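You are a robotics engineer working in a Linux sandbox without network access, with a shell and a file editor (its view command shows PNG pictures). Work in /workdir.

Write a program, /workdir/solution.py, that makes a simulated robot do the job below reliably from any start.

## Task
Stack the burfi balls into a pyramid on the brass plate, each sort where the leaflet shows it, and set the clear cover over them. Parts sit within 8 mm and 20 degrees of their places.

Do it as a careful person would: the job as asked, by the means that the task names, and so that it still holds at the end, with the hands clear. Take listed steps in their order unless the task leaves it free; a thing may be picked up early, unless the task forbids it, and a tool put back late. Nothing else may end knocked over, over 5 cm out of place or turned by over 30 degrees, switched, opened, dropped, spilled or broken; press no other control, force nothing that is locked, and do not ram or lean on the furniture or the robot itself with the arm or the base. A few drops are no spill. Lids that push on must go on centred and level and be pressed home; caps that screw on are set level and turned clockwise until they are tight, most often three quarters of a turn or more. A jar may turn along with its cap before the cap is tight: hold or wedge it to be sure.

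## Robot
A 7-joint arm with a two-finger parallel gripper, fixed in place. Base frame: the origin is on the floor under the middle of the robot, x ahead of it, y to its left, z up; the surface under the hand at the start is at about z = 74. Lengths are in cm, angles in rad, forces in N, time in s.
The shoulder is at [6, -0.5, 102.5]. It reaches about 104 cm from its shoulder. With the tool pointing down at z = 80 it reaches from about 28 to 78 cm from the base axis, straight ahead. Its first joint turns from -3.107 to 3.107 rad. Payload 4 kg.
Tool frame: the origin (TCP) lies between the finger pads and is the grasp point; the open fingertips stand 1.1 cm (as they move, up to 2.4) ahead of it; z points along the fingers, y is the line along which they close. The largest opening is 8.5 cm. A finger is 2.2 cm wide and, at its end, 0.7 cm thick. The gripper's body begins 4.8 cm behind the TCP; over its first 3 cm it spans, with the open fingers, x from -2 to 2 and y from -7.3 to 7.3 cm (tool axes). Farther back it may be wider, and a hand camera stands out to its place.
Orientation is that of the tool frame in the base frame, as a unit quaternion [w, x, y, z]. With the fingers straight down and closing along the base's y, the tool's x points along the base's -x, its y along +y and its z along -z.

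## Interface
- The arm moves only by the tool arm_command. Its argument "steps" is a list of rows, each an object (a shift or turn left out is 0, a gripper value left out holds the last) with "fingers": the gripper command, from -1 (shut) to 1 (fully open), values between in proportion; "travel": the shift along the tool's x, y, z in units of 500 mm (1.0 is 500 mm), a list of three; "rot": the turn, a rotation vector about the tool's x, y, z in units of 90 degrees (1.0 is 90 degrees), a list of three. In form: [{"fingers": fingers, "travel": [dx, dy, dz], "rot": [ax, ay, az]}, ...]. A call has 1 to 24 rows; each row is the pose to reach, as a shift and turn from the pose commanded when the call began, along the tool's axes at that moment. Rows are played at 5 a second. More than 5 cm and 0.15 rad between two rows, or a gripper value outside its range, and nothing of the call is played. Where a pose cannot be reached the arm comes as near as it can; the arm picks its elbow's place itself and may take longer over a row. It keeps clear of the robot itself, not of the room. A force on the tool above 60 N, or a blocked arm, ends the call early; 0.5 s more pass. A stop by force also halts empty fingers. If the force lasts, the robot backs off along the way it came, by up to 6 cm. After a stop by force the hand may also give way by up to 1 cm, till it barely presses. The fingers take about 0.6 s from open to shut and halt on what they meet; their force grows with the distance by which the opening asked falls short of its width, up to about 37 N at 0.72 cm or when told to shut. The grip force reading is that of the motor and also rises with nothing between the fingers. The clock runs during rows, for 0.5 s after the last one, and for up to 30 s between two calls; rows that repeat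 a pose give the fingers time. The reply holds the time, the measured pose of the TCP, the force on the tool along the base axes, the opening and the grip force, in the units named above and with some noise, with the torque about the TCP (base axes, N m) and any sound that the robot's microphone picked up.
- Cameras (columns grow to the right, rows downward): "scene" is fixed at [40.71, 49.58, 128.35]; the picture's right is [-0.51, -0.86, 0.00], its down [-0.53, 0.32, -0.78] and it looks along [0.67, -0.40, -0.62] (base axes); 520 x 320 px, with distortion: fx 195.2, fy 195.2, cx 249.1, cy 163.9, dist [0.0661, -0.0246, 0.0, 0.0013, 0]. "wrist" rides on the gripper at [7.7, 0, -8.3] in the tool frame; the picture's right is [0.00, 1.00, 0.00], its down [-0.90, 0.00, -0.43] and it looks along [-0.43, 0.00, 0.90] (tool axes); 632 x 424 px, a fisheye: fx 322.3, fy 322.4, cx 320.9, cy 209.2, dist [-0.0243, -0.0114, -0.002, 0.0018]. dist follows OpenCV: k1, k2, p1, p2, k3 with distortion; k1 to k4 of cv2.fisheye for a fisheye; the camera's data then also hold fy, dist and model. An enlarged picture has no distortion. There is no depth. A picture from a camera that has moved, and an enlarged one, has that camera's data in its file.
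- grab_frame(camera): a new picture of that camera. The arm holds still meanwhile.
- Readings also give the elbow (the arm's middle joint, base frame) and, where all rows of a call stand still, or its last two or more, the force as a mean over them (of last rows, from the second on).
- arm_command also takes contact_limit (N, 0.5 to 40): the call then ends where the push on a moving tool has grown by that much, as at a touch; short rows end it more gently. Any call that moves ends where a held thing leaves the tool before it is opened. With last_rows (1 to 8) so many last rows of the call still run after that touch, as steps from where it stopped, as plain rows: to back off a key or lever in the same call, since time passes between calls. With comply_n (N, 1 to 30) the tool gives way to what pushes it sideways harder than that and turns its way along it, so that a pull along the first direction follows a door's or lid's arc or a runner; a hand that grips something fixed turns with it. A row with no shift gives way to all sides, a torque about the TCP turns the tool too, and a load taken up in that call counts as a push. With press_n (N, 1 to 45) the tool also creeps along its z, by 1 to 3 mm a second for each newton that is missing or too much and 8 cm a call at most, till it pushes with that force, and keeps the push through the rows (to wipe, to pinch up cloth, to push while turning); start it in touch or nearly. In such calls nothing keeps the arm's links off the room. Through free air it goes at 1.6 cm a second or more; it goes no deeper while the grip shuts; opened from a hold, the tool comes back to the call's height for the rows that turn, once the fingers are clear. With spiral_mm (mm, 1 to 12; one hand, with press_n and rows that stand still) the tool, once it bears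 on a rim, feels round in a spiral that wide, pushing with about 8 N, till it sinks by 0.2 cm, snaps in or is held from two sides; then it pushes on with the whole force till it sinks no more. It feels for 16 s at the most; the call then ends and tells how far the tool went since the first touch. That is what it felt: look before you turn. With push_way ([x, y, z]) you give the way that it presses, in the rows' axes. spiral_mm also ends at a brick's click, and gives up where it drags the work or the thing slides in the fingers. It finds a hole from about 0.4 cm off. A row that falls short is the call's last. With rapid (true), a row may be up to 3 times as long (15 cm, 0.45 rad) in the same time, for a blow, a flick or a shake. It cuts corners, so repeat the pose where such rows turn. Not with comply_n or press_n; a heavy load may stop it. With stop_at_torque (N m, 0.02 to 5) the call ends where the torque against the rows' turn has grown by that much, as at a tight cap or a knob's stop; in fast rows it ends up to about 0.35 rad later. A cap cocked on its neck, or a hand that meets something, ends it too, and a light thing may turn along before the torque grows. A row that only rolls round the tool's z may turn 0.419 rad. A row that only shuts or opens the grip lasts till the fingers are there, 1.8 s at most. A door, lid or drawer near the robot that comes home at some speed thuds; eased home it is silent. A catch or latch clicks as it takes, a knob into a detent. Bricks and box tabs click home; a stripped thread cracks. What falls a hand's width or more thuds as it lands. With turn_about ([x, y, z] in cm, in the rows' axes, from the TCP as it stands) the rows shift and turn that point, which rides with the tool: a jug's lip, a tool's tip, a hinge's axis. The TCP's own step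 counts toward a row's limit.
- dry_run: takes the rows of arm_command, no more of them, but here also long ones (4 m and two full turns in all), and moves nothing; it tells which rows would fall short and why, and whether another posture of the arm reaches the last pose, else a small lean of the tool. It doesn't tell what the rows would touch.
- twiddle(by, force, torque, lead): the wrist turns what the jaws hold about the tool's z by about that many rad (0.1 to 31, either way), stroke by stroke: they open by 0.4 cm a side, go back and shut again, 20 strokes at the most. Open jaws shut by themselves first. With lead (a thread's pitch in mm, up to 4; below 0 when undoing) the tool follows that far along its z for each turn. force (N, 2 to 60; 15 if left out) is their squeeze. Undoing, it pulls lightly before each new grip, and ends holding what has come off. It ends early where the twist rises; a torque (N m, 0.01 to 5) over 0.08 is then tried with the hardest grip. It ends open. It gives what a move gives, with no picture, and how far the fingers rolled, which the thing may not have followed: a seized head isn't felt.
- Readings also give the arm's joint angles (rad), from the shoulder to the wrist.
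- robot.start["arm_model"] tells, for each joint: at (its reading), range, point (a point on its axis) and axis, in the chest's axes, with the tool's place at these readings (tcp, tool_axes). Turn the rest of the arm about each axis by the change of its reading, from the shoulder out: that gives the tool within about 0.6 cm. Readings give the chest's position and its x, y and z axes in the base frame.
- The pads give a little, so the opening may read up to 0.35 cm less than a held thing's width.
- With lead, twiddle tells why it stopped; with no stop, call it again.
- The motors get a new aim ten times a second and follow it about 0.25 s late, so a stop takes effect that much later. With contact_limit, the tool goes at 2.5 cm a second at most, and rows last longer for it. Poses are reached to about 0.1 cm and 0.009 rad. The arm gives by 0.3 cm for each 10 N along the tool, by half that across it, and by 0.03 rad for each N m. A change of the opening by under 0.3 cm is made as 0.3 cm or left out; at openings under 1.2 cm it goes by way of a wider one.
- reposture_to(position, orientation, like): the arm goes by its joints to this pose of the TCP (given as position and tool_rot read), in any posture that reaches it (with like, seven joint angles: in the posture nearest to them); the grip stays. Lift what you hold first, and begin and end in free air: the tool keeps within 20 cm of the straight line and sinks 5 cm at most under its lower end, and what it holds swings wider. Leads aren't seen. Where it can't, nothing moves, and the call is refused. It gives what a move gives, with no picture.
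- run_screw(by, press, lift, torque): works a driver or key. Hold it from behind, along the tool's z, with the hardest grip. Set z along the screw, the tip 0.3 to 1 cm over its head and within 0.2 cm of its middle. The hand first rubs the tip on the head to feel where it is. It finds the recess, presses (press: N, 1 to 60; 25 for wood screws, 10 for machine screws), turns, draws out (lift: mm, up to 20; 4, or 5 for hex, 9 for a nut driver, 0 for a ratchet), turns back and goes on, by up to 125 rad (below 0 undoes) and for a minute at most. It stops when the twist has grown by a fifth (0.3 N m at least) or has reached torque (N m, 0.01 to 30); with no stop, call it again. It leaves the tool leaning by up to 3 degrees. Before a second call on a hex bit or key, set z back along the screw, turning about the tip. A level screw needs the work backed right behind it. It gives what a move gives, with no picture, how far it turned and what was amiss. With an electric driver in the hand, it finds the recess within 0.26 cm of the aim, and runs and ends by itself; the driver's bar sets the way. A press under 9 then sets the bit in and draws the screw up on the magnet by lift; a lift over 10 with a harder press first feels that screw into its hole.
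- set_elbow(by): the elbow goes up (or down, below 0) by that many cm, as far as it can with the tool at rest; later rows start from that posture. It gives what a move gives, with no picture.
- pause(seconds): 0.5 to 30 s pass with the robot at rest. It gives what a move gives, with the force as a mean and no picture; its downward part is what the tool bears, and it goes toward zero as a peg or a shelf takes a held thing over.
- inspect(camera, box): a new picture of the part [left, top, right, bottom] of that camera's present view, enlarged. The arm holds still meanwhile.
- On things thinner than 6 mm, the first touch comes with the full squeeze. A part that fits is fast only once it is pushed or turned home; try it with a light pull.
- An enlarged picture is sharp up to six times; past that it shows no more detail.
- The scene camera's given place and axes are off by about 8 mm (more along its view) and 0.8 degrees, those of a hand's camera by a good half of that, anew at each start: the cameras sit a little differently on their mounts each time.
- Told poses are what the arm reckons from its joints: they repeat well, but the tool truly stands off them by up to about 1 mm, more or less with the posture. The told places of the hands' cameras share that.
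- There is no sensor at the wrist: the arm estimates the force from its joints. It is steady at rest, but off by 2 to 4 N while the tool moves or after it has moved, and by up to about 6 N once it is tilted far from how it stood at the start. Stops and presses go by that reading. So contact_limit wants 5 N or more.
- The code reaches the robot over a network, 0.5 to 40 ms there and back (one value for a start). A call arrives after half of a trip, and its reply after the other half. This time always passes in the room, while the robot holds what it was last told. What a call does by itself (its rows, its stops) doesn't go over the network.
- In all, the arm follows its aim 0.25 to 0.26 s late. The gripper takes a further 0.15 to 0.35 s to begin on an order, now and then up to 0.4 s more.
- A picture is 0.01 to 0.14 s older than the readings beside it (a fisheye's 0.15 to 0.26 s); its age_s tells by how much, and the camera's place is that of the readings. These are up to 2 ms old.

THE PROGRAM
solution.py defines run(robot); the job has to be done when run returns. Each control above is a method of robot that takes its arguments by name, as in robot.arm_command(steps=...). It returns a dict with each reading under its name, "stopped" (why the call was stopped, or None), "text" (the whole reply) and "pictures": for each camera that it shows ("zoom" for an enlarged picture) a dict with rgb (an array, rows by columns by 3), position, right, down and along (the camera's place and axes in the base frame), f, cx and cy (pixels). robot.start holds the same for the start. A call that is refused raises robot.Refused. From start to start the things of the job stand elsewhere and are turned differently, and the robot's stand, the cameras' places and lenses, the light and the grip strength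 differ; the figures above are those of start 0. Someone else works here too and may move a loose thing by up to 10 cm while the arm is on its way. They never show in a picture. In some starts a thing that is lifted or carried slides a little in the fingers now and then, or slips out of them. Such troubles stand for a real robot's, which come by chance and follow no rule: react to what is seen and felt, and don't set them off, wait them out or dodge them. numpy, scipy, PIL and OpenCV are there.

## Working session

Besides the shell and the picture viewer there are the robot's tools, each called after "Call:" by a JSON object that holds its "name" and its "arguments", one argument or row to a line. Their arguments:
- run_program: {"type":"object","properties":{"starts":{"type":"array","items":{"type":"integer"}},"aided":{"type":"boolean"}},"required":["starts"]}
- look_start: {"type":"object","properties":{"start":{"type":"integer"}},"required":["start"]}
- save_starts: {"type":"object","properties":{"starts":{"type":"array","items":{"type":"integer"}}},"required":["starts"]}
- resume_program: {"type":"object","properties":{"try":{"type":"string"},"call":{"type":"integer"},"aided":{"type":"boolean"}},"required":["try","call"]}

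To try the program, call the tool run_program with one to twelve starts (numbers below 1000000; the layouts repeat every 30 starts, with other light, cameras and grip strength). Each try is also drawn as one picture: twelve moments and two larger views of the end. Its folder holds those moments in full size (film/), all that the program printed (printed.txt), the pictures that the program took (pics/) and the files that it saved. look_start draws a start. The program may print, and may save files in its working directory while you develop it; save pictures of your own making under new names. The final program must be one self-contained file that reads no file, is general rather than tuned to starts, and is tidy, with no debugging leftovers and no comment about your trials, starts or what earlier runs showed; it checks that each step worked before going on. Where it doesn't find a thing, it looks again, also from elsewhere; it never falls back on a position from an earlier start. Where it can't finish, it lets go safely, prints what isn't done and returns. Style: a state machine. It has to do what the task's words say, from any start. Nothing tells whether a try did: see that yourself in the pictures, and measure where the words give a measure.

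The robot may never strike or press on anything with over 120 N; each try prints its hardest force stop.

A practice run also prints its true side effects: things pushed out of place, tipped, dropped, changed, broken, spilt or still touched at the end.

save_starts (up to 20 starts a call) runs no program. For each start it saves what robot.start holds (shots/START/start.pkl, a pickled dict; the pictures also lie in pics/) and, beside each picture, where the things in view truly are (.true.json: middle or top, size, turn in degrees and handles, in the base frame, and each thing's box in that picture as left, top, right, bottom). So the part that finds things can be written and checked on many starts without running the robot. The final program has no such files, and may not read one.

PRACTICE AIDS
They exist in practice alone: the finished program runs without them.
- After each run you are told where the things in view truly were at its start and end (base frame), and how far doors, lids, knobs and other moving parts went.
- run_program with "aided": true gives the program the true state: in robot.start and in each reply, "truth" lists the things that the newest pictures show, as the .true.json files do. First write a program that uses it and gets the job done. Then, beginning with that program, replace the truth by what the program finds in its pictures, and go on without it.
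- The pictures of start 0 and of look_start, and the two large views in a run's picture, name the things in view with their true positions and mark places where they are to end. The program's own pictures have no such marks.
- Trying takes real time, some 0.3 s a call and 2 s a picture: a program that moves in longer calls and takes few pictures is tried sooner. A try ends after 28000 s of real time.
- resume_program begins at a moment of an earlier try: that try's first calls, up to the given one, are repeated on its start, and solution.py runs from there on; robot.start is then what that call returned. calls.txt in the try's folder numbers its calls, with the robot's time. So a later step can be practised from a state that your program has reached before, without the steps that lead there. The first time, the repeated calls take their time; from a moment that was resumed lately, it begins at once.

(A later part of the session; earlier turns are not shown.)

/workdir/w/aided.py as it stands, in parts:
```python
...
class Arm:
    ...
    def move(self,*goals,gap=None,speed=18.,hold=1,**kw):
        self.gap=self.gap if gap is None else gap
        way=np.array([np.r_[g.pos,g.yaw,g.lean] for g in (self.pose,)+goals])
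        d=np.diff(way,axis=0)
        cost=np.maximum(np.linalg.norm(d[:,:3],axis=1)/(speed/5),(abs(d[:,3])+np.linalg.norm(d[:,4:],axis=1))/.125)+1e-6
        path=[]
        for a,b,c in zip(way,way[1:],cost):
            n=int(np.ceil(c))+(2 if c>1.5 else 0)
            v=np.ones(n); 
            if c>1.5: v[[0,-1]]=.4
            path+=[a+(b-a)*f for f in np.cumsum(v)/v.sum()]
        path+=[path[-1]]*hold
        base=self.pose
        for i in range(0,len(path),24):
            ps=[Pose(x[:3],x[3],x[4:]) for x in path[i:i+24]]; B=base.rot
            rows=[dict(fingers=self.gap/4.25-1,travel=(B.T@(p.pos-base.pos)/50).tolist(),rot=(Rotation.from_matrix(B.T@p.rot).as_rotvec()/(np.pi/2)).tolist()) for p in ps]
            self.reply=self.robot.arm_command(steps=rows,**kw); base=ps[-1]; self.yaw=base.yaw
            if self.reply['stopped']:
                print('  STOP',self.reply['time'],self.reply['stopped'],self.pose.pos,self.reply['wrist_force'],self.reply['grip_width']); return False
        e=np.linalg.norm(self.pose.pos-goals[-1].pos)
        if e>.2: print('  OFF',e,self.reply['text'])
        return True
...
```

Call:
{"name": "run_program", "arguments": {
  "starts": [0],
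  "aided": true
}}

```text
start 0: the program ran to its end; ended at 451 s after 311 calls; force stops 0; side effects: none; picture: runs/006_start0/film.png
truly, at the start (base frame, cm): brass plate middle [57.1, 5.5, 74.8], turned -90.0 degrees; peanut burfi ball middle [56.6, 35.8, 76.0], turned 102.0 degrees; peanut burfi ball middle [62.1, 36.7, 76.0], turned 54.0 degrees; peanut burfi ball middle [68.1, 37.2, 76.0], turned -66.0 degrees; peanut burfi ball middle [57.2, 29.7, 76.0], turned 1.0 degrees; peanut burfi ball middle [63.3, 30.7, 76.0], turned -121.0 degrees; sesame burfi ball middle [53.8, -12.1, 76.0], turned -92.0 degrees; sesame burfi ball middle [55.6, -17.5, 76.0], turned 83.0 degrees; sesame burfi ball middle [62.1, -18.3, 76.0], turned 19.0 degrees; sesame burfi ball middle [65.6, -13.8, 76.0], turned -45.0 degrees; peanut burfi ball middle [69.0, 31.0, 76.0], turned 94.0 degrees; peanut burfi ball middle [57.5, 23.9, 76.0], turned 116.0 degrees; peanut burfi ball middle [63.9, 24.8, 76.0], turned -61.0 degrees; peanut burfi ball middle [69.9, 25.2, 76.0], turned -2.0 degrees; coconut burfi ball middle [59.7, -12.9, 76.0], turned -171.0 degrees; clear cover middle [52.4, -41.9, 80.1], turned -159.0 degrees
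truly, at the end (base frame, cm): brass plate middle [57.1, 5.5, 74.8], turned -90.0 degrees; peanut burfi ball middle [55.3, 3.6, 77.9], turned 68.0 degrees; peanut burfi ball middle [58.9, 3.6, 77.9], turned 54.0 degrees; peanut burfi ball middle [55.4, 7.3, 77.9], turned -121.0 degrees; peanut burfi ball middle [57.2, 9.1, 76.0], turned -3.0 degrees; sesame burfi ball middle [60.8, 9.1, 76.0], turned -119.0 degrees; sesame burfi ball middle [53.6, 9.1, 76.0], turned 84.0 degrees; sesame burfi ball middle [53.5, 1.9, 76.0], turned -8.0 degrees; sesame burfi ball middle [60.8, 1.8, 76.0], turned -44.0 degrees; peanut burfi ball middle [59.0, 7.2, 77.9], turned 72.0 degrees; peanut burfi ball middle [60.8, 5.4, 76.0], turned -63.0 degrees; peanut burfi ball middle [53.6, 5.5, 76.0], turned -1.0 degrees; coconut burfi ball middle [57.2, 5.4, 79.9], turned -170.0 degrees; clear cover middle [57.0, 5.4, 80.5], turned -111.0 degrees; steel tray middle [59.2, -15.3, 74.6], turned -98.0 degrees; leaflet middle [85.8, -7.4, 87.3], turned -91.0 degrees
29]
joints allow a turn about the tool's z of: [5.236, -1.396]
chest position: [0.01, -0.01, 102.49]
chest axes: [[1.0, 0.0, 0.0], [0.0, 1.0, 0.0], [0.0, 0.0, 1.0]]
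  w 3.16 21.3 hold [0.32 0.04 1.7 ] [ 0.37 -0.    1.65] 3.16
  release 132.0 [0.45 0.   1.7 ] 0.45 0.25
  placed e [ 0.05 -0.01  0.03] err [ 0.   -0.1  -0.05] worst [0.1 0.1 0.1 0.1 0.1 0.1 0.2 0.1 0.  0.1 0.1 0.1]
slot 12 peanut [68.1 37.2 76. ] t 340.6 [0.066, 0.677, 0.007, 1.436, -0.003, 1.03, 2.311]
  release 126.0 [-0.45  0.    1.7 ] 0.45 0.27
  grasp 160.0 lean 3.0 0.0
  OFF 0.2270293402831237 time: 355.4
position: [55.03, 7.52, 86.4]
tool_rot: [0.0, 0.386, 0.923, 0.0]
wrist_force: [-0.9, 0.1, 0.4]
mean force: [-0.6, 0.44, 0.36]
torque: [-0.05, -0.24, 0.05]
grip_width: 3.13
gripper_force: 21.3
joint angles: [0.154, 0.628, 0.005, 1.599, -0.003, 0.915, 2.203]
elbow: [30.51, 3.19, 136.52]
joints allow a turn about the tool's z of: [6.109, -1.745]
chest position: [0.01, -0.01, 102.49]
chest axes: [[1.0, 0.0, 0.0], [0.0, 1.0, 0.0], [0.0, 0.0, 1.0]]
  w 3.13 21.6 hold [-0.47 -0.01  1.72] [-0.49  0.04  1.7 ] 3.13
  release 126.0 [-0.45  0.    1.7 ] 0.45 0.27
  placed e [0.03 0.   0.01] err [ 0.09  0.   -0.05] worst [0.1 0.1 0.1 0.1 0.1 0.1 0.2 0.1 0.  0.1 0.1 0.1 0.1]
slot 13 coconut [ 59.7 -12.9  76. ] t 376.7 [0.016, 0.625, -0.147, 1.48, 0.098, 1.045, 2.728]
  release 84.0 [0.  0.  1.7] 0.3 1
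  grasp 105.0 lean 0.0 0.15
  w 3.16 21.9 hold [-0.05  0.03  1.78] [-0.05  0.    1.75] 3.16
  release 84.0 [0.  0.  1.7] 0.3 1
  placed e [ 0.02  0.04 -0.01] err [ 0.1 -0.1  0. ] worst [0.1 0.1 0.1 0.1 0.1 0.1 0.2 0.1 0.  0.1 0.1 0.1 0.1 0.1]
  OFF 0.27092434368288515 time: 417.8
position: [52.63, -41.93, 97.86]
tool_rot: [-0.003, 0.927, 0.376, -0.002]
wrist_force: [-1.6, 1.3, 0.5]
mean force: [-1.37, 1.04, 0.66]
torque: [-0.06, -0.35, 0.03]
grip_width: 8.52
gripper_force: 0.0
joint angles: [-0.593, 0.857, 0.405, 0.785, -0.3, 1.55, 1.646]
elbow: [32.19, -18.29, 129.89]
joints allow a turn about the tool's z of: [4.887, -1.571]
chest position: [0.01, -0.01, 102.49]
chest axes: [[1.0, 0.0, 0.0], [0.0, 1.0, 0.0], [0.0, 0.0, 1.0]]
cover [ 52.4 -41.9  80.1] 0.0 [ 52.4 -41.9  86.5]
  w 2.36 37.0 [0.06 0.02 0.04]
   [ 52.2 -41.8  83. ] [ 52.37 -41.88  89.5 ]
   [ 49.3 -41.9  89.5] [ 49.4  -41.95  96.  ]
   [56.9  5.5 89.6] [57.04  5.55 96.02] [57.1  5.5  0. ] [0.424, 0.579, 0.534, 1.408, -0.298, 1.232, 0.246]
   [56.9  5.5 82.5]
   [57.   5.4 80.5] [0.6, -0.3, 2.1]
   [57.   5.4 80.5] [57.1  5.5  0. ]
END 450.6
```

```bash
cd /workdir; d=$(ls -d runs/* | tail -1); echo $d; cat $d/printed.txt | cut -c1-200 | head -120; du -sh $d; df -h /workdir | tail -1
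```

```text
runs/006_start0
slot 0 peanut [57.5 23.9 76. ] t 39.3 [0.236, 0.595, 0.209, 1.459, -0.126, 1.101, 1.407]
  release 120.0 [0.  0.  1.7] 0.2 1
  grasp 100.0 lean 0.0 0.15
  w 3.16 21.6 hold [-0.07  0.01  1.8 ] [-0.04  0.07  1.76] 3.16
  release 120.0 [0.  0.  1.7] 0.2 1
  placed e [ 0.08  0.01 -0.03] err [ 0.  -0.1  0. ] worst [0.1]
slot 1 peanut [63.9 24.8 76. ] t 60.3 [0.094, 0.667, -0.017, 1.539, 0.014, 0.934, 2.094]
  release 147.0 [0.  0.  1.7] 0.2 0.49
  grasp 130.0 lean 0.0 0.15
  w 3.2 21.4 hold [ 0.05 -0.01  1.74] [ 0.01 -0.03  1.81] 3.2
  release 147.0 [0.  0.  1.7] 0.2 0.49
  placed e [-0.02 -0.04  0.04] err [ 0.11 -0.1   0.  ] worst [0.1 0.1]
slot 2 peanut [69.9 25.2 76. ] t 81.5 [0.016, 0.747, -0.152, 1.395, 0.129, 1.007, 2.471]
  release 147.0 [0.  0.  1.7] 0.2 0.52
  grasp 130.0 lean 0.0 0.15
  w 3.2 21.7 hold [0.02 0.   1.75] [0.07 0.   1.83] 3.2
  release 147.0 [0.  0.  1.7] 0.2 0.52
  placed e [-0.    0.   -0.04] err [0.09 0.   0.  ] worst [0.1 0.1 0.1]
slot 3 peanut [57.2 29.7 76. ] t 103.4 [0.003, 0.614, -0.168, 1.663, 0.126, 0.876, 2.461]
  release 108.0 [0.  0.  1.7] 0.2 0.47
  grasp 90.0 lean 0.0 0.15
  w 3.2 21.6 hold [-0.05 -0.05  1.7 ] [-0.02  0.07  1.77] 3.2
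  release 108.0 [0.  0.  1.7] 0.2 0.47
  placed e [-0.01 -0.02  0.01] err [0.1  0.01 0.  ] worst [0.1 0.1 0.1 0.1]
slot 4 peanut [63.3 30.7 76. ] t 125.3 [0.175, 0.675, 0.005, 1.522, -0.009, 0.942, 1.895]
  release 114.0 [0.  0.  1.7] 0.2 0.52
  grasp 90.0 lean 0.0 0.15
  w 3.2 21.8 hold [0.09 0.03 1.78] [-0.02 -0.03  1.79] 3.2
  release 114.0 [0.  0.  1.7] 0.2 0.52
  placed e [0.05 0.01 0.04] err [ 0.   -0.11  0.  ] worst [0.1 0.1 0.1 0.1 0.1]
slot 5 sesame [ 53.8 -12.1  76. ] t 159.3 [-0.005, 0.625, -0.183, 1.485, 0.126, 1.04, 2.697]
  release 36.0 [-0.45  0.    1.7 ] 0.2 0.27
  grasp 90.0 lean 0.0 0.15
  w 3.13 21.5 hold [-0.47  0.    1.74] [-0.52  0.05  1.81] 3.13
  release 36.0 [-0.45  0.    1.7 ] 0.2 0.27
  placed e [-0.01 -0.03  0.06] err [0.11 0.01 0.  ] worst [0.1 0.1 0.1 0.1 0.1 0.1]
slot 6 sesame [ 65.6 -13.8  76. ] t 182.6 [0.382, 0.773, 0.387, 1.368, -0.304, 1.059, 0.855]
  release 132.0 [0.45 0.   1.7 ] 0.2 0.25
  grasp 145.0 lean 0.0 0.15
  w 3.2 21.2 hold [ 0.49 -0.04  1.68] [ 0.5  -0.01  1.71] 3.2
  release 132.0 [0.45 0.   1.7 ] 0.2 0.25
  placed e [-0.   -0.03  0.06] err [ 0.01 -0.11  0.  ] worst [0.1 0.1 0.1 0.1 0.1 0.1 0.1]
slot 7 sesame [ 55.6 -17.5  76. ] t 205.3 [0.01, 0.738, -0.024, 1.396, 0.014, 1.005, 2.304]
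  release 123.0 [-0.45  0.    1.7 ] 0.2 0.24
  grasp 155.0 lean 0.0 0.15
  w 3.16 21.4 hold [-0.45 -0.03  1.71] [-0.43 -0.02  1.69] 3.16
  release 123.0 [-0.45  0.    1.7 ] 0.2 0.24
  placed e [-0.03  0.03 -0.03] err [ 0.09 -0.09  0.  ] worst [0.1 0.1 0.1 0.1 0.1 0.1 0.1 0.1]
slot 8 sesame [ 62.1 -18.3  76. ] t 227.5 [0.185, 0.606, -0.01, 1.66, 0.003, 0.873, 2.14]
  release 42.0 [0.45 0.   1.7 ] 0.2 0.26
  grasp 90.0 lean 0.0 0.15
  w 3.16 21.3 hold [0.49 0.05 1.82] [ 0.42 -0.06  1.84] 3.16
  release 42.0 [0.45 0.   1.7 ] 0.2 0.26
  placed e [0.   0.01 0.03] err [-0.01 -0.01  0.  ] worst [0.1 0.1 0.1 0.1 0.1 0.1 0.1 0.1 0. ]
slot 9 peanut [69. 31. 76.] t 259.3 [0.033, 0.62, -0.119, 1.487, 0.086, 1.037, 2.733]
  release 84.0 [0.  0.  1.7] 0.3 1
  grasp 90.0 lean 0.0 0.15
  w 3.16 22.1 hold [ 0.04 -0.01  1.76] [0.06 0.   1.82] 3.16
  release 84.0 [0.  0.  1.7] 0.3 1
  placed e [-0.03  0.05  0.03] err [ 0.1  -0.09 -0.05] worst [0.1 0.1 0.1 0.1 0.1 0.1 0.1 0.1 0.  0.1]
slot 10 peanut [56.6 35.8 76. ] t 282.1 [0.246, 0.682, 0.19, 1.436, -0.138, 1.037, 1.576]
  release 87.0 [0.  0.  1.7] 0.3 1.0
  grasp 90.0 lean 0.0 0.15
  w 3.16 21.1 hold [0.03 0.01 1.77] [-0.    0.03  1.76] 3.16
  release 87.0 [0.  0.  1.7] 0.3 1.0
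  placed e [ 0.04  0.02 -0.08] err [-0.01 -0.1   0.05] worst [0.1 0.1 0.1 0.1 0.1 0.1 0.1 0.1 0.  0.1 0.1]
slot 11 peanut [62.1 36.7 76. ] t 316.5 [0.014, 0.623, -0.147, 1.48, 0.098, 1.044, 2.721]
  release 132.0 [0.45 0.   1.7 ] 0.45 0.25
  grasp 105.0 lean 0.0 0.15
  OFF 0.23489318141385235 time: 320.4
position: [62.29, 36.38, 84.52]
tool_rot: [0.002, 0.354, 0.935, -0.001]
wrist_force: [0.9, -0.2, 1.7]
mean force: [-0.58, 0.66, 1.18]
torque: [0.09, 0.0, 0.06]
grip_width: 4.28
gripper_force: 0.1
joint angles: [0.574, 1.052, 0.003, 0.771, 0.0, 1.318, 1.845]
elbow: [36.98, 19.4, 123.29]
joints allow a turn about the tool's z of: [5.236, -1.396]
chest position: [0.01, -0.01, 102.49]
chest axes: [[1.0, 0.0, 0.0], [0.0, 1.0, 0.0], [0.0, 0.0, 1.0]]
  w 3.16 21.3 hold [0.32 0.04 1.7 ] [ 0.37 -0.    1.65] 3.16
  release 132.0 [0.45 0.   1.7 ] 0.45 0.25
  placed e [ 0.05 -0.01  0.03] err [ 0.   -0.1  -0.05] worst [0.1 0.1 0.1 0.1 0.1 0.1 0.2 0.1 0.  0.1 0.1 0.1]
slot 12 peanut [68.1 37.2 76. ] t 340.6 [0.066, 0.677, 0.007, 1.436, -0.003, 1.03, 2.311]
  release 126.0 [-0.45  0.    1.7 ] 0.45 0.27
  grasp 160.0 lean 3.0 0.0
  OFF 0.2270293402831237 time: 355.4
position: [55.03, 7.52, 86.4]
tool_rot: [0.0, 0.386, 0.923, 0.0]
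wrist_force: [-0.9, 0.1, 0.4]
mean force: [-0.6, 0.44, 0.36]
torque: [-0.05, -0.24, 0.05]
grip_width: 3.13
gripper_force: 21.3
joint angles: [0.154, 0.628, 0.005, 1.599, -0.003, 0.915, 2.203]
elbow: [30.51, 3.19, 136.52]
joints allow a turn about the tool's z of: [6.109, -1.745]
chest position: [0.01, -0.01, 102.49]
chest axes: [[1.0, 0.0, 0.0], [0.0, 1.0, 0.0], [0.0, 0.0, 1.0]]
  w 3.13 21.6 hold [-0.47 -0.01  1.72] [-0.49  0.04  1.7 ] 3.13
  release 126.0 [-0.45  0.    1.7 ] 0.45 0.27
  placed e [0.03 0.   0.01] err [ 0.09  0.   -0.05] worst [0.1 0.1 0.1 0.1 0.1 0.1 0.2 0.1 0.  0.1 0.1 0.1 0.1]
slot 13 coconut [ 59.7 -12.9  76. ] t 376.7 [0.016, 0.625, -0.147, 1.48, 0.098, 1.045, 2.728]
  release 84.0 [0.  0.  1.7] 0.3 1
  grasp 105.0 lean 0.0 0.15
  w 3.16 21.9 hold [-0.05  0.03  1.78] [-0.05  0.    1.75] 3.16
  release 84.0 [0.  0.  1.7] 0.3 1
  placed e [ 0.02  0.04 -0.01] err [ 0.1 -0.1  0. ] worst [0.1 0.1 0.1 0.1 0.1 0.1 0.2 0.1 0.  0.1 0.1 0.1 0.1 0.1]
  OFF 0.27092434368288515 time: 417.8
position: [52.63, -41.93, 97.86]
tool_rot: [-0.003, 0.927, 0.376, -0.002]
wrist_force: [-1.6, 1.3, 0.5]
mean force: [-1.37, 1.04, 0.66]
torque: [-0.06, -0.35, 0.03]
grip_width: 8.52
gripper_force: 0.0
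joint angles: [-0.593, 0.857, 0.405, 0.785, -0.3, 1.55, 1.646]
elbow: [32.19, -18.29, 129.89]
153M	runs/006_start0
/dev/vda        252G  1.6G   80G   2% /
```

View /workdir/runs/006_start0/film.png

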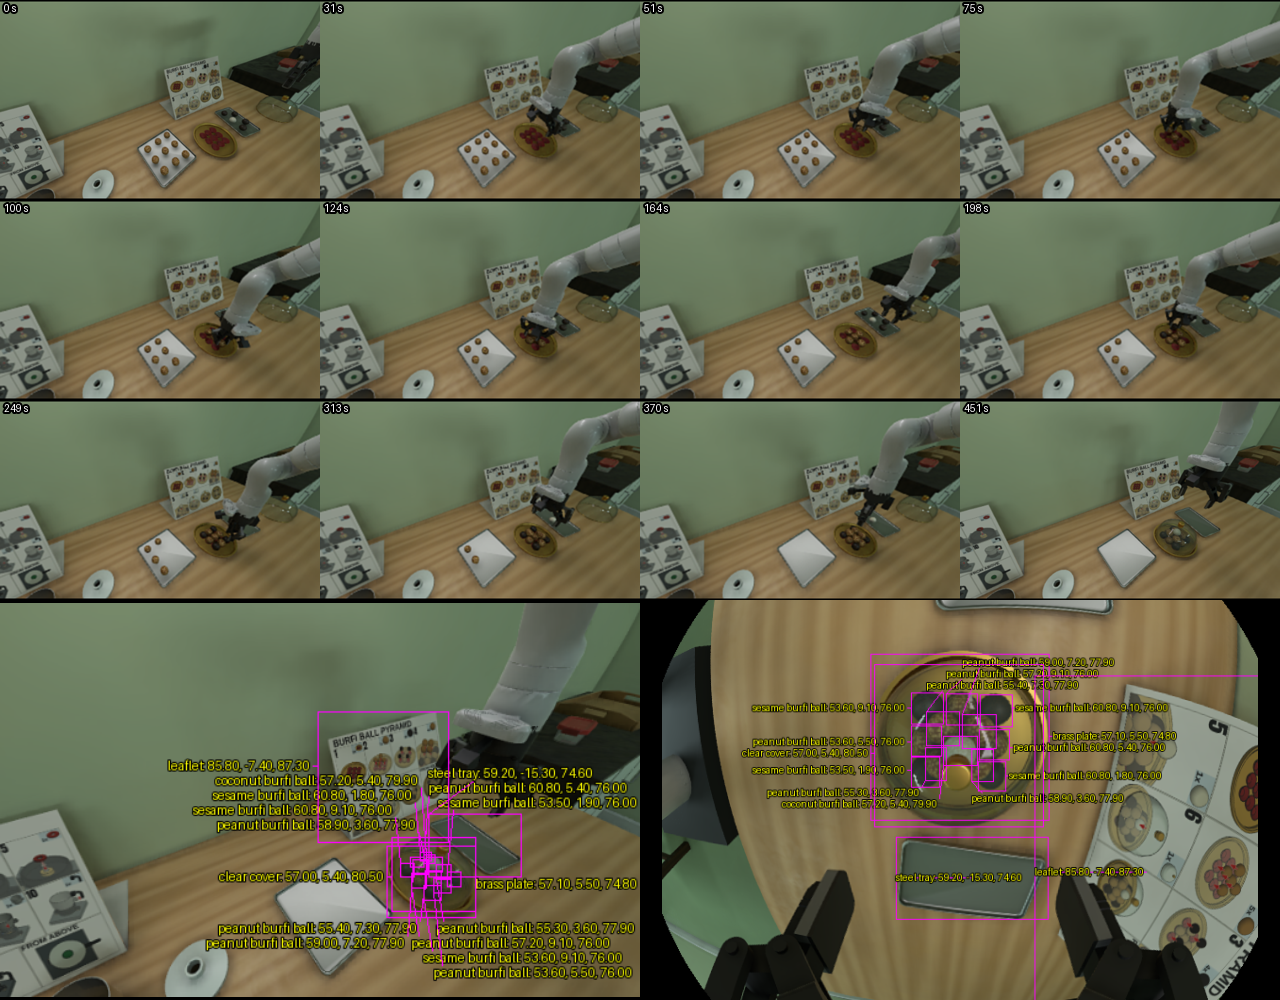

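```bash
cd /workdir; sed -i "s/print('  OFF',e,self.reply\['text'\])/print('  OFF',self.pose.pos-goals[-1].pos)/" w/aided.py; cp w/aided.py solution.py
```

```text
(no output)
```

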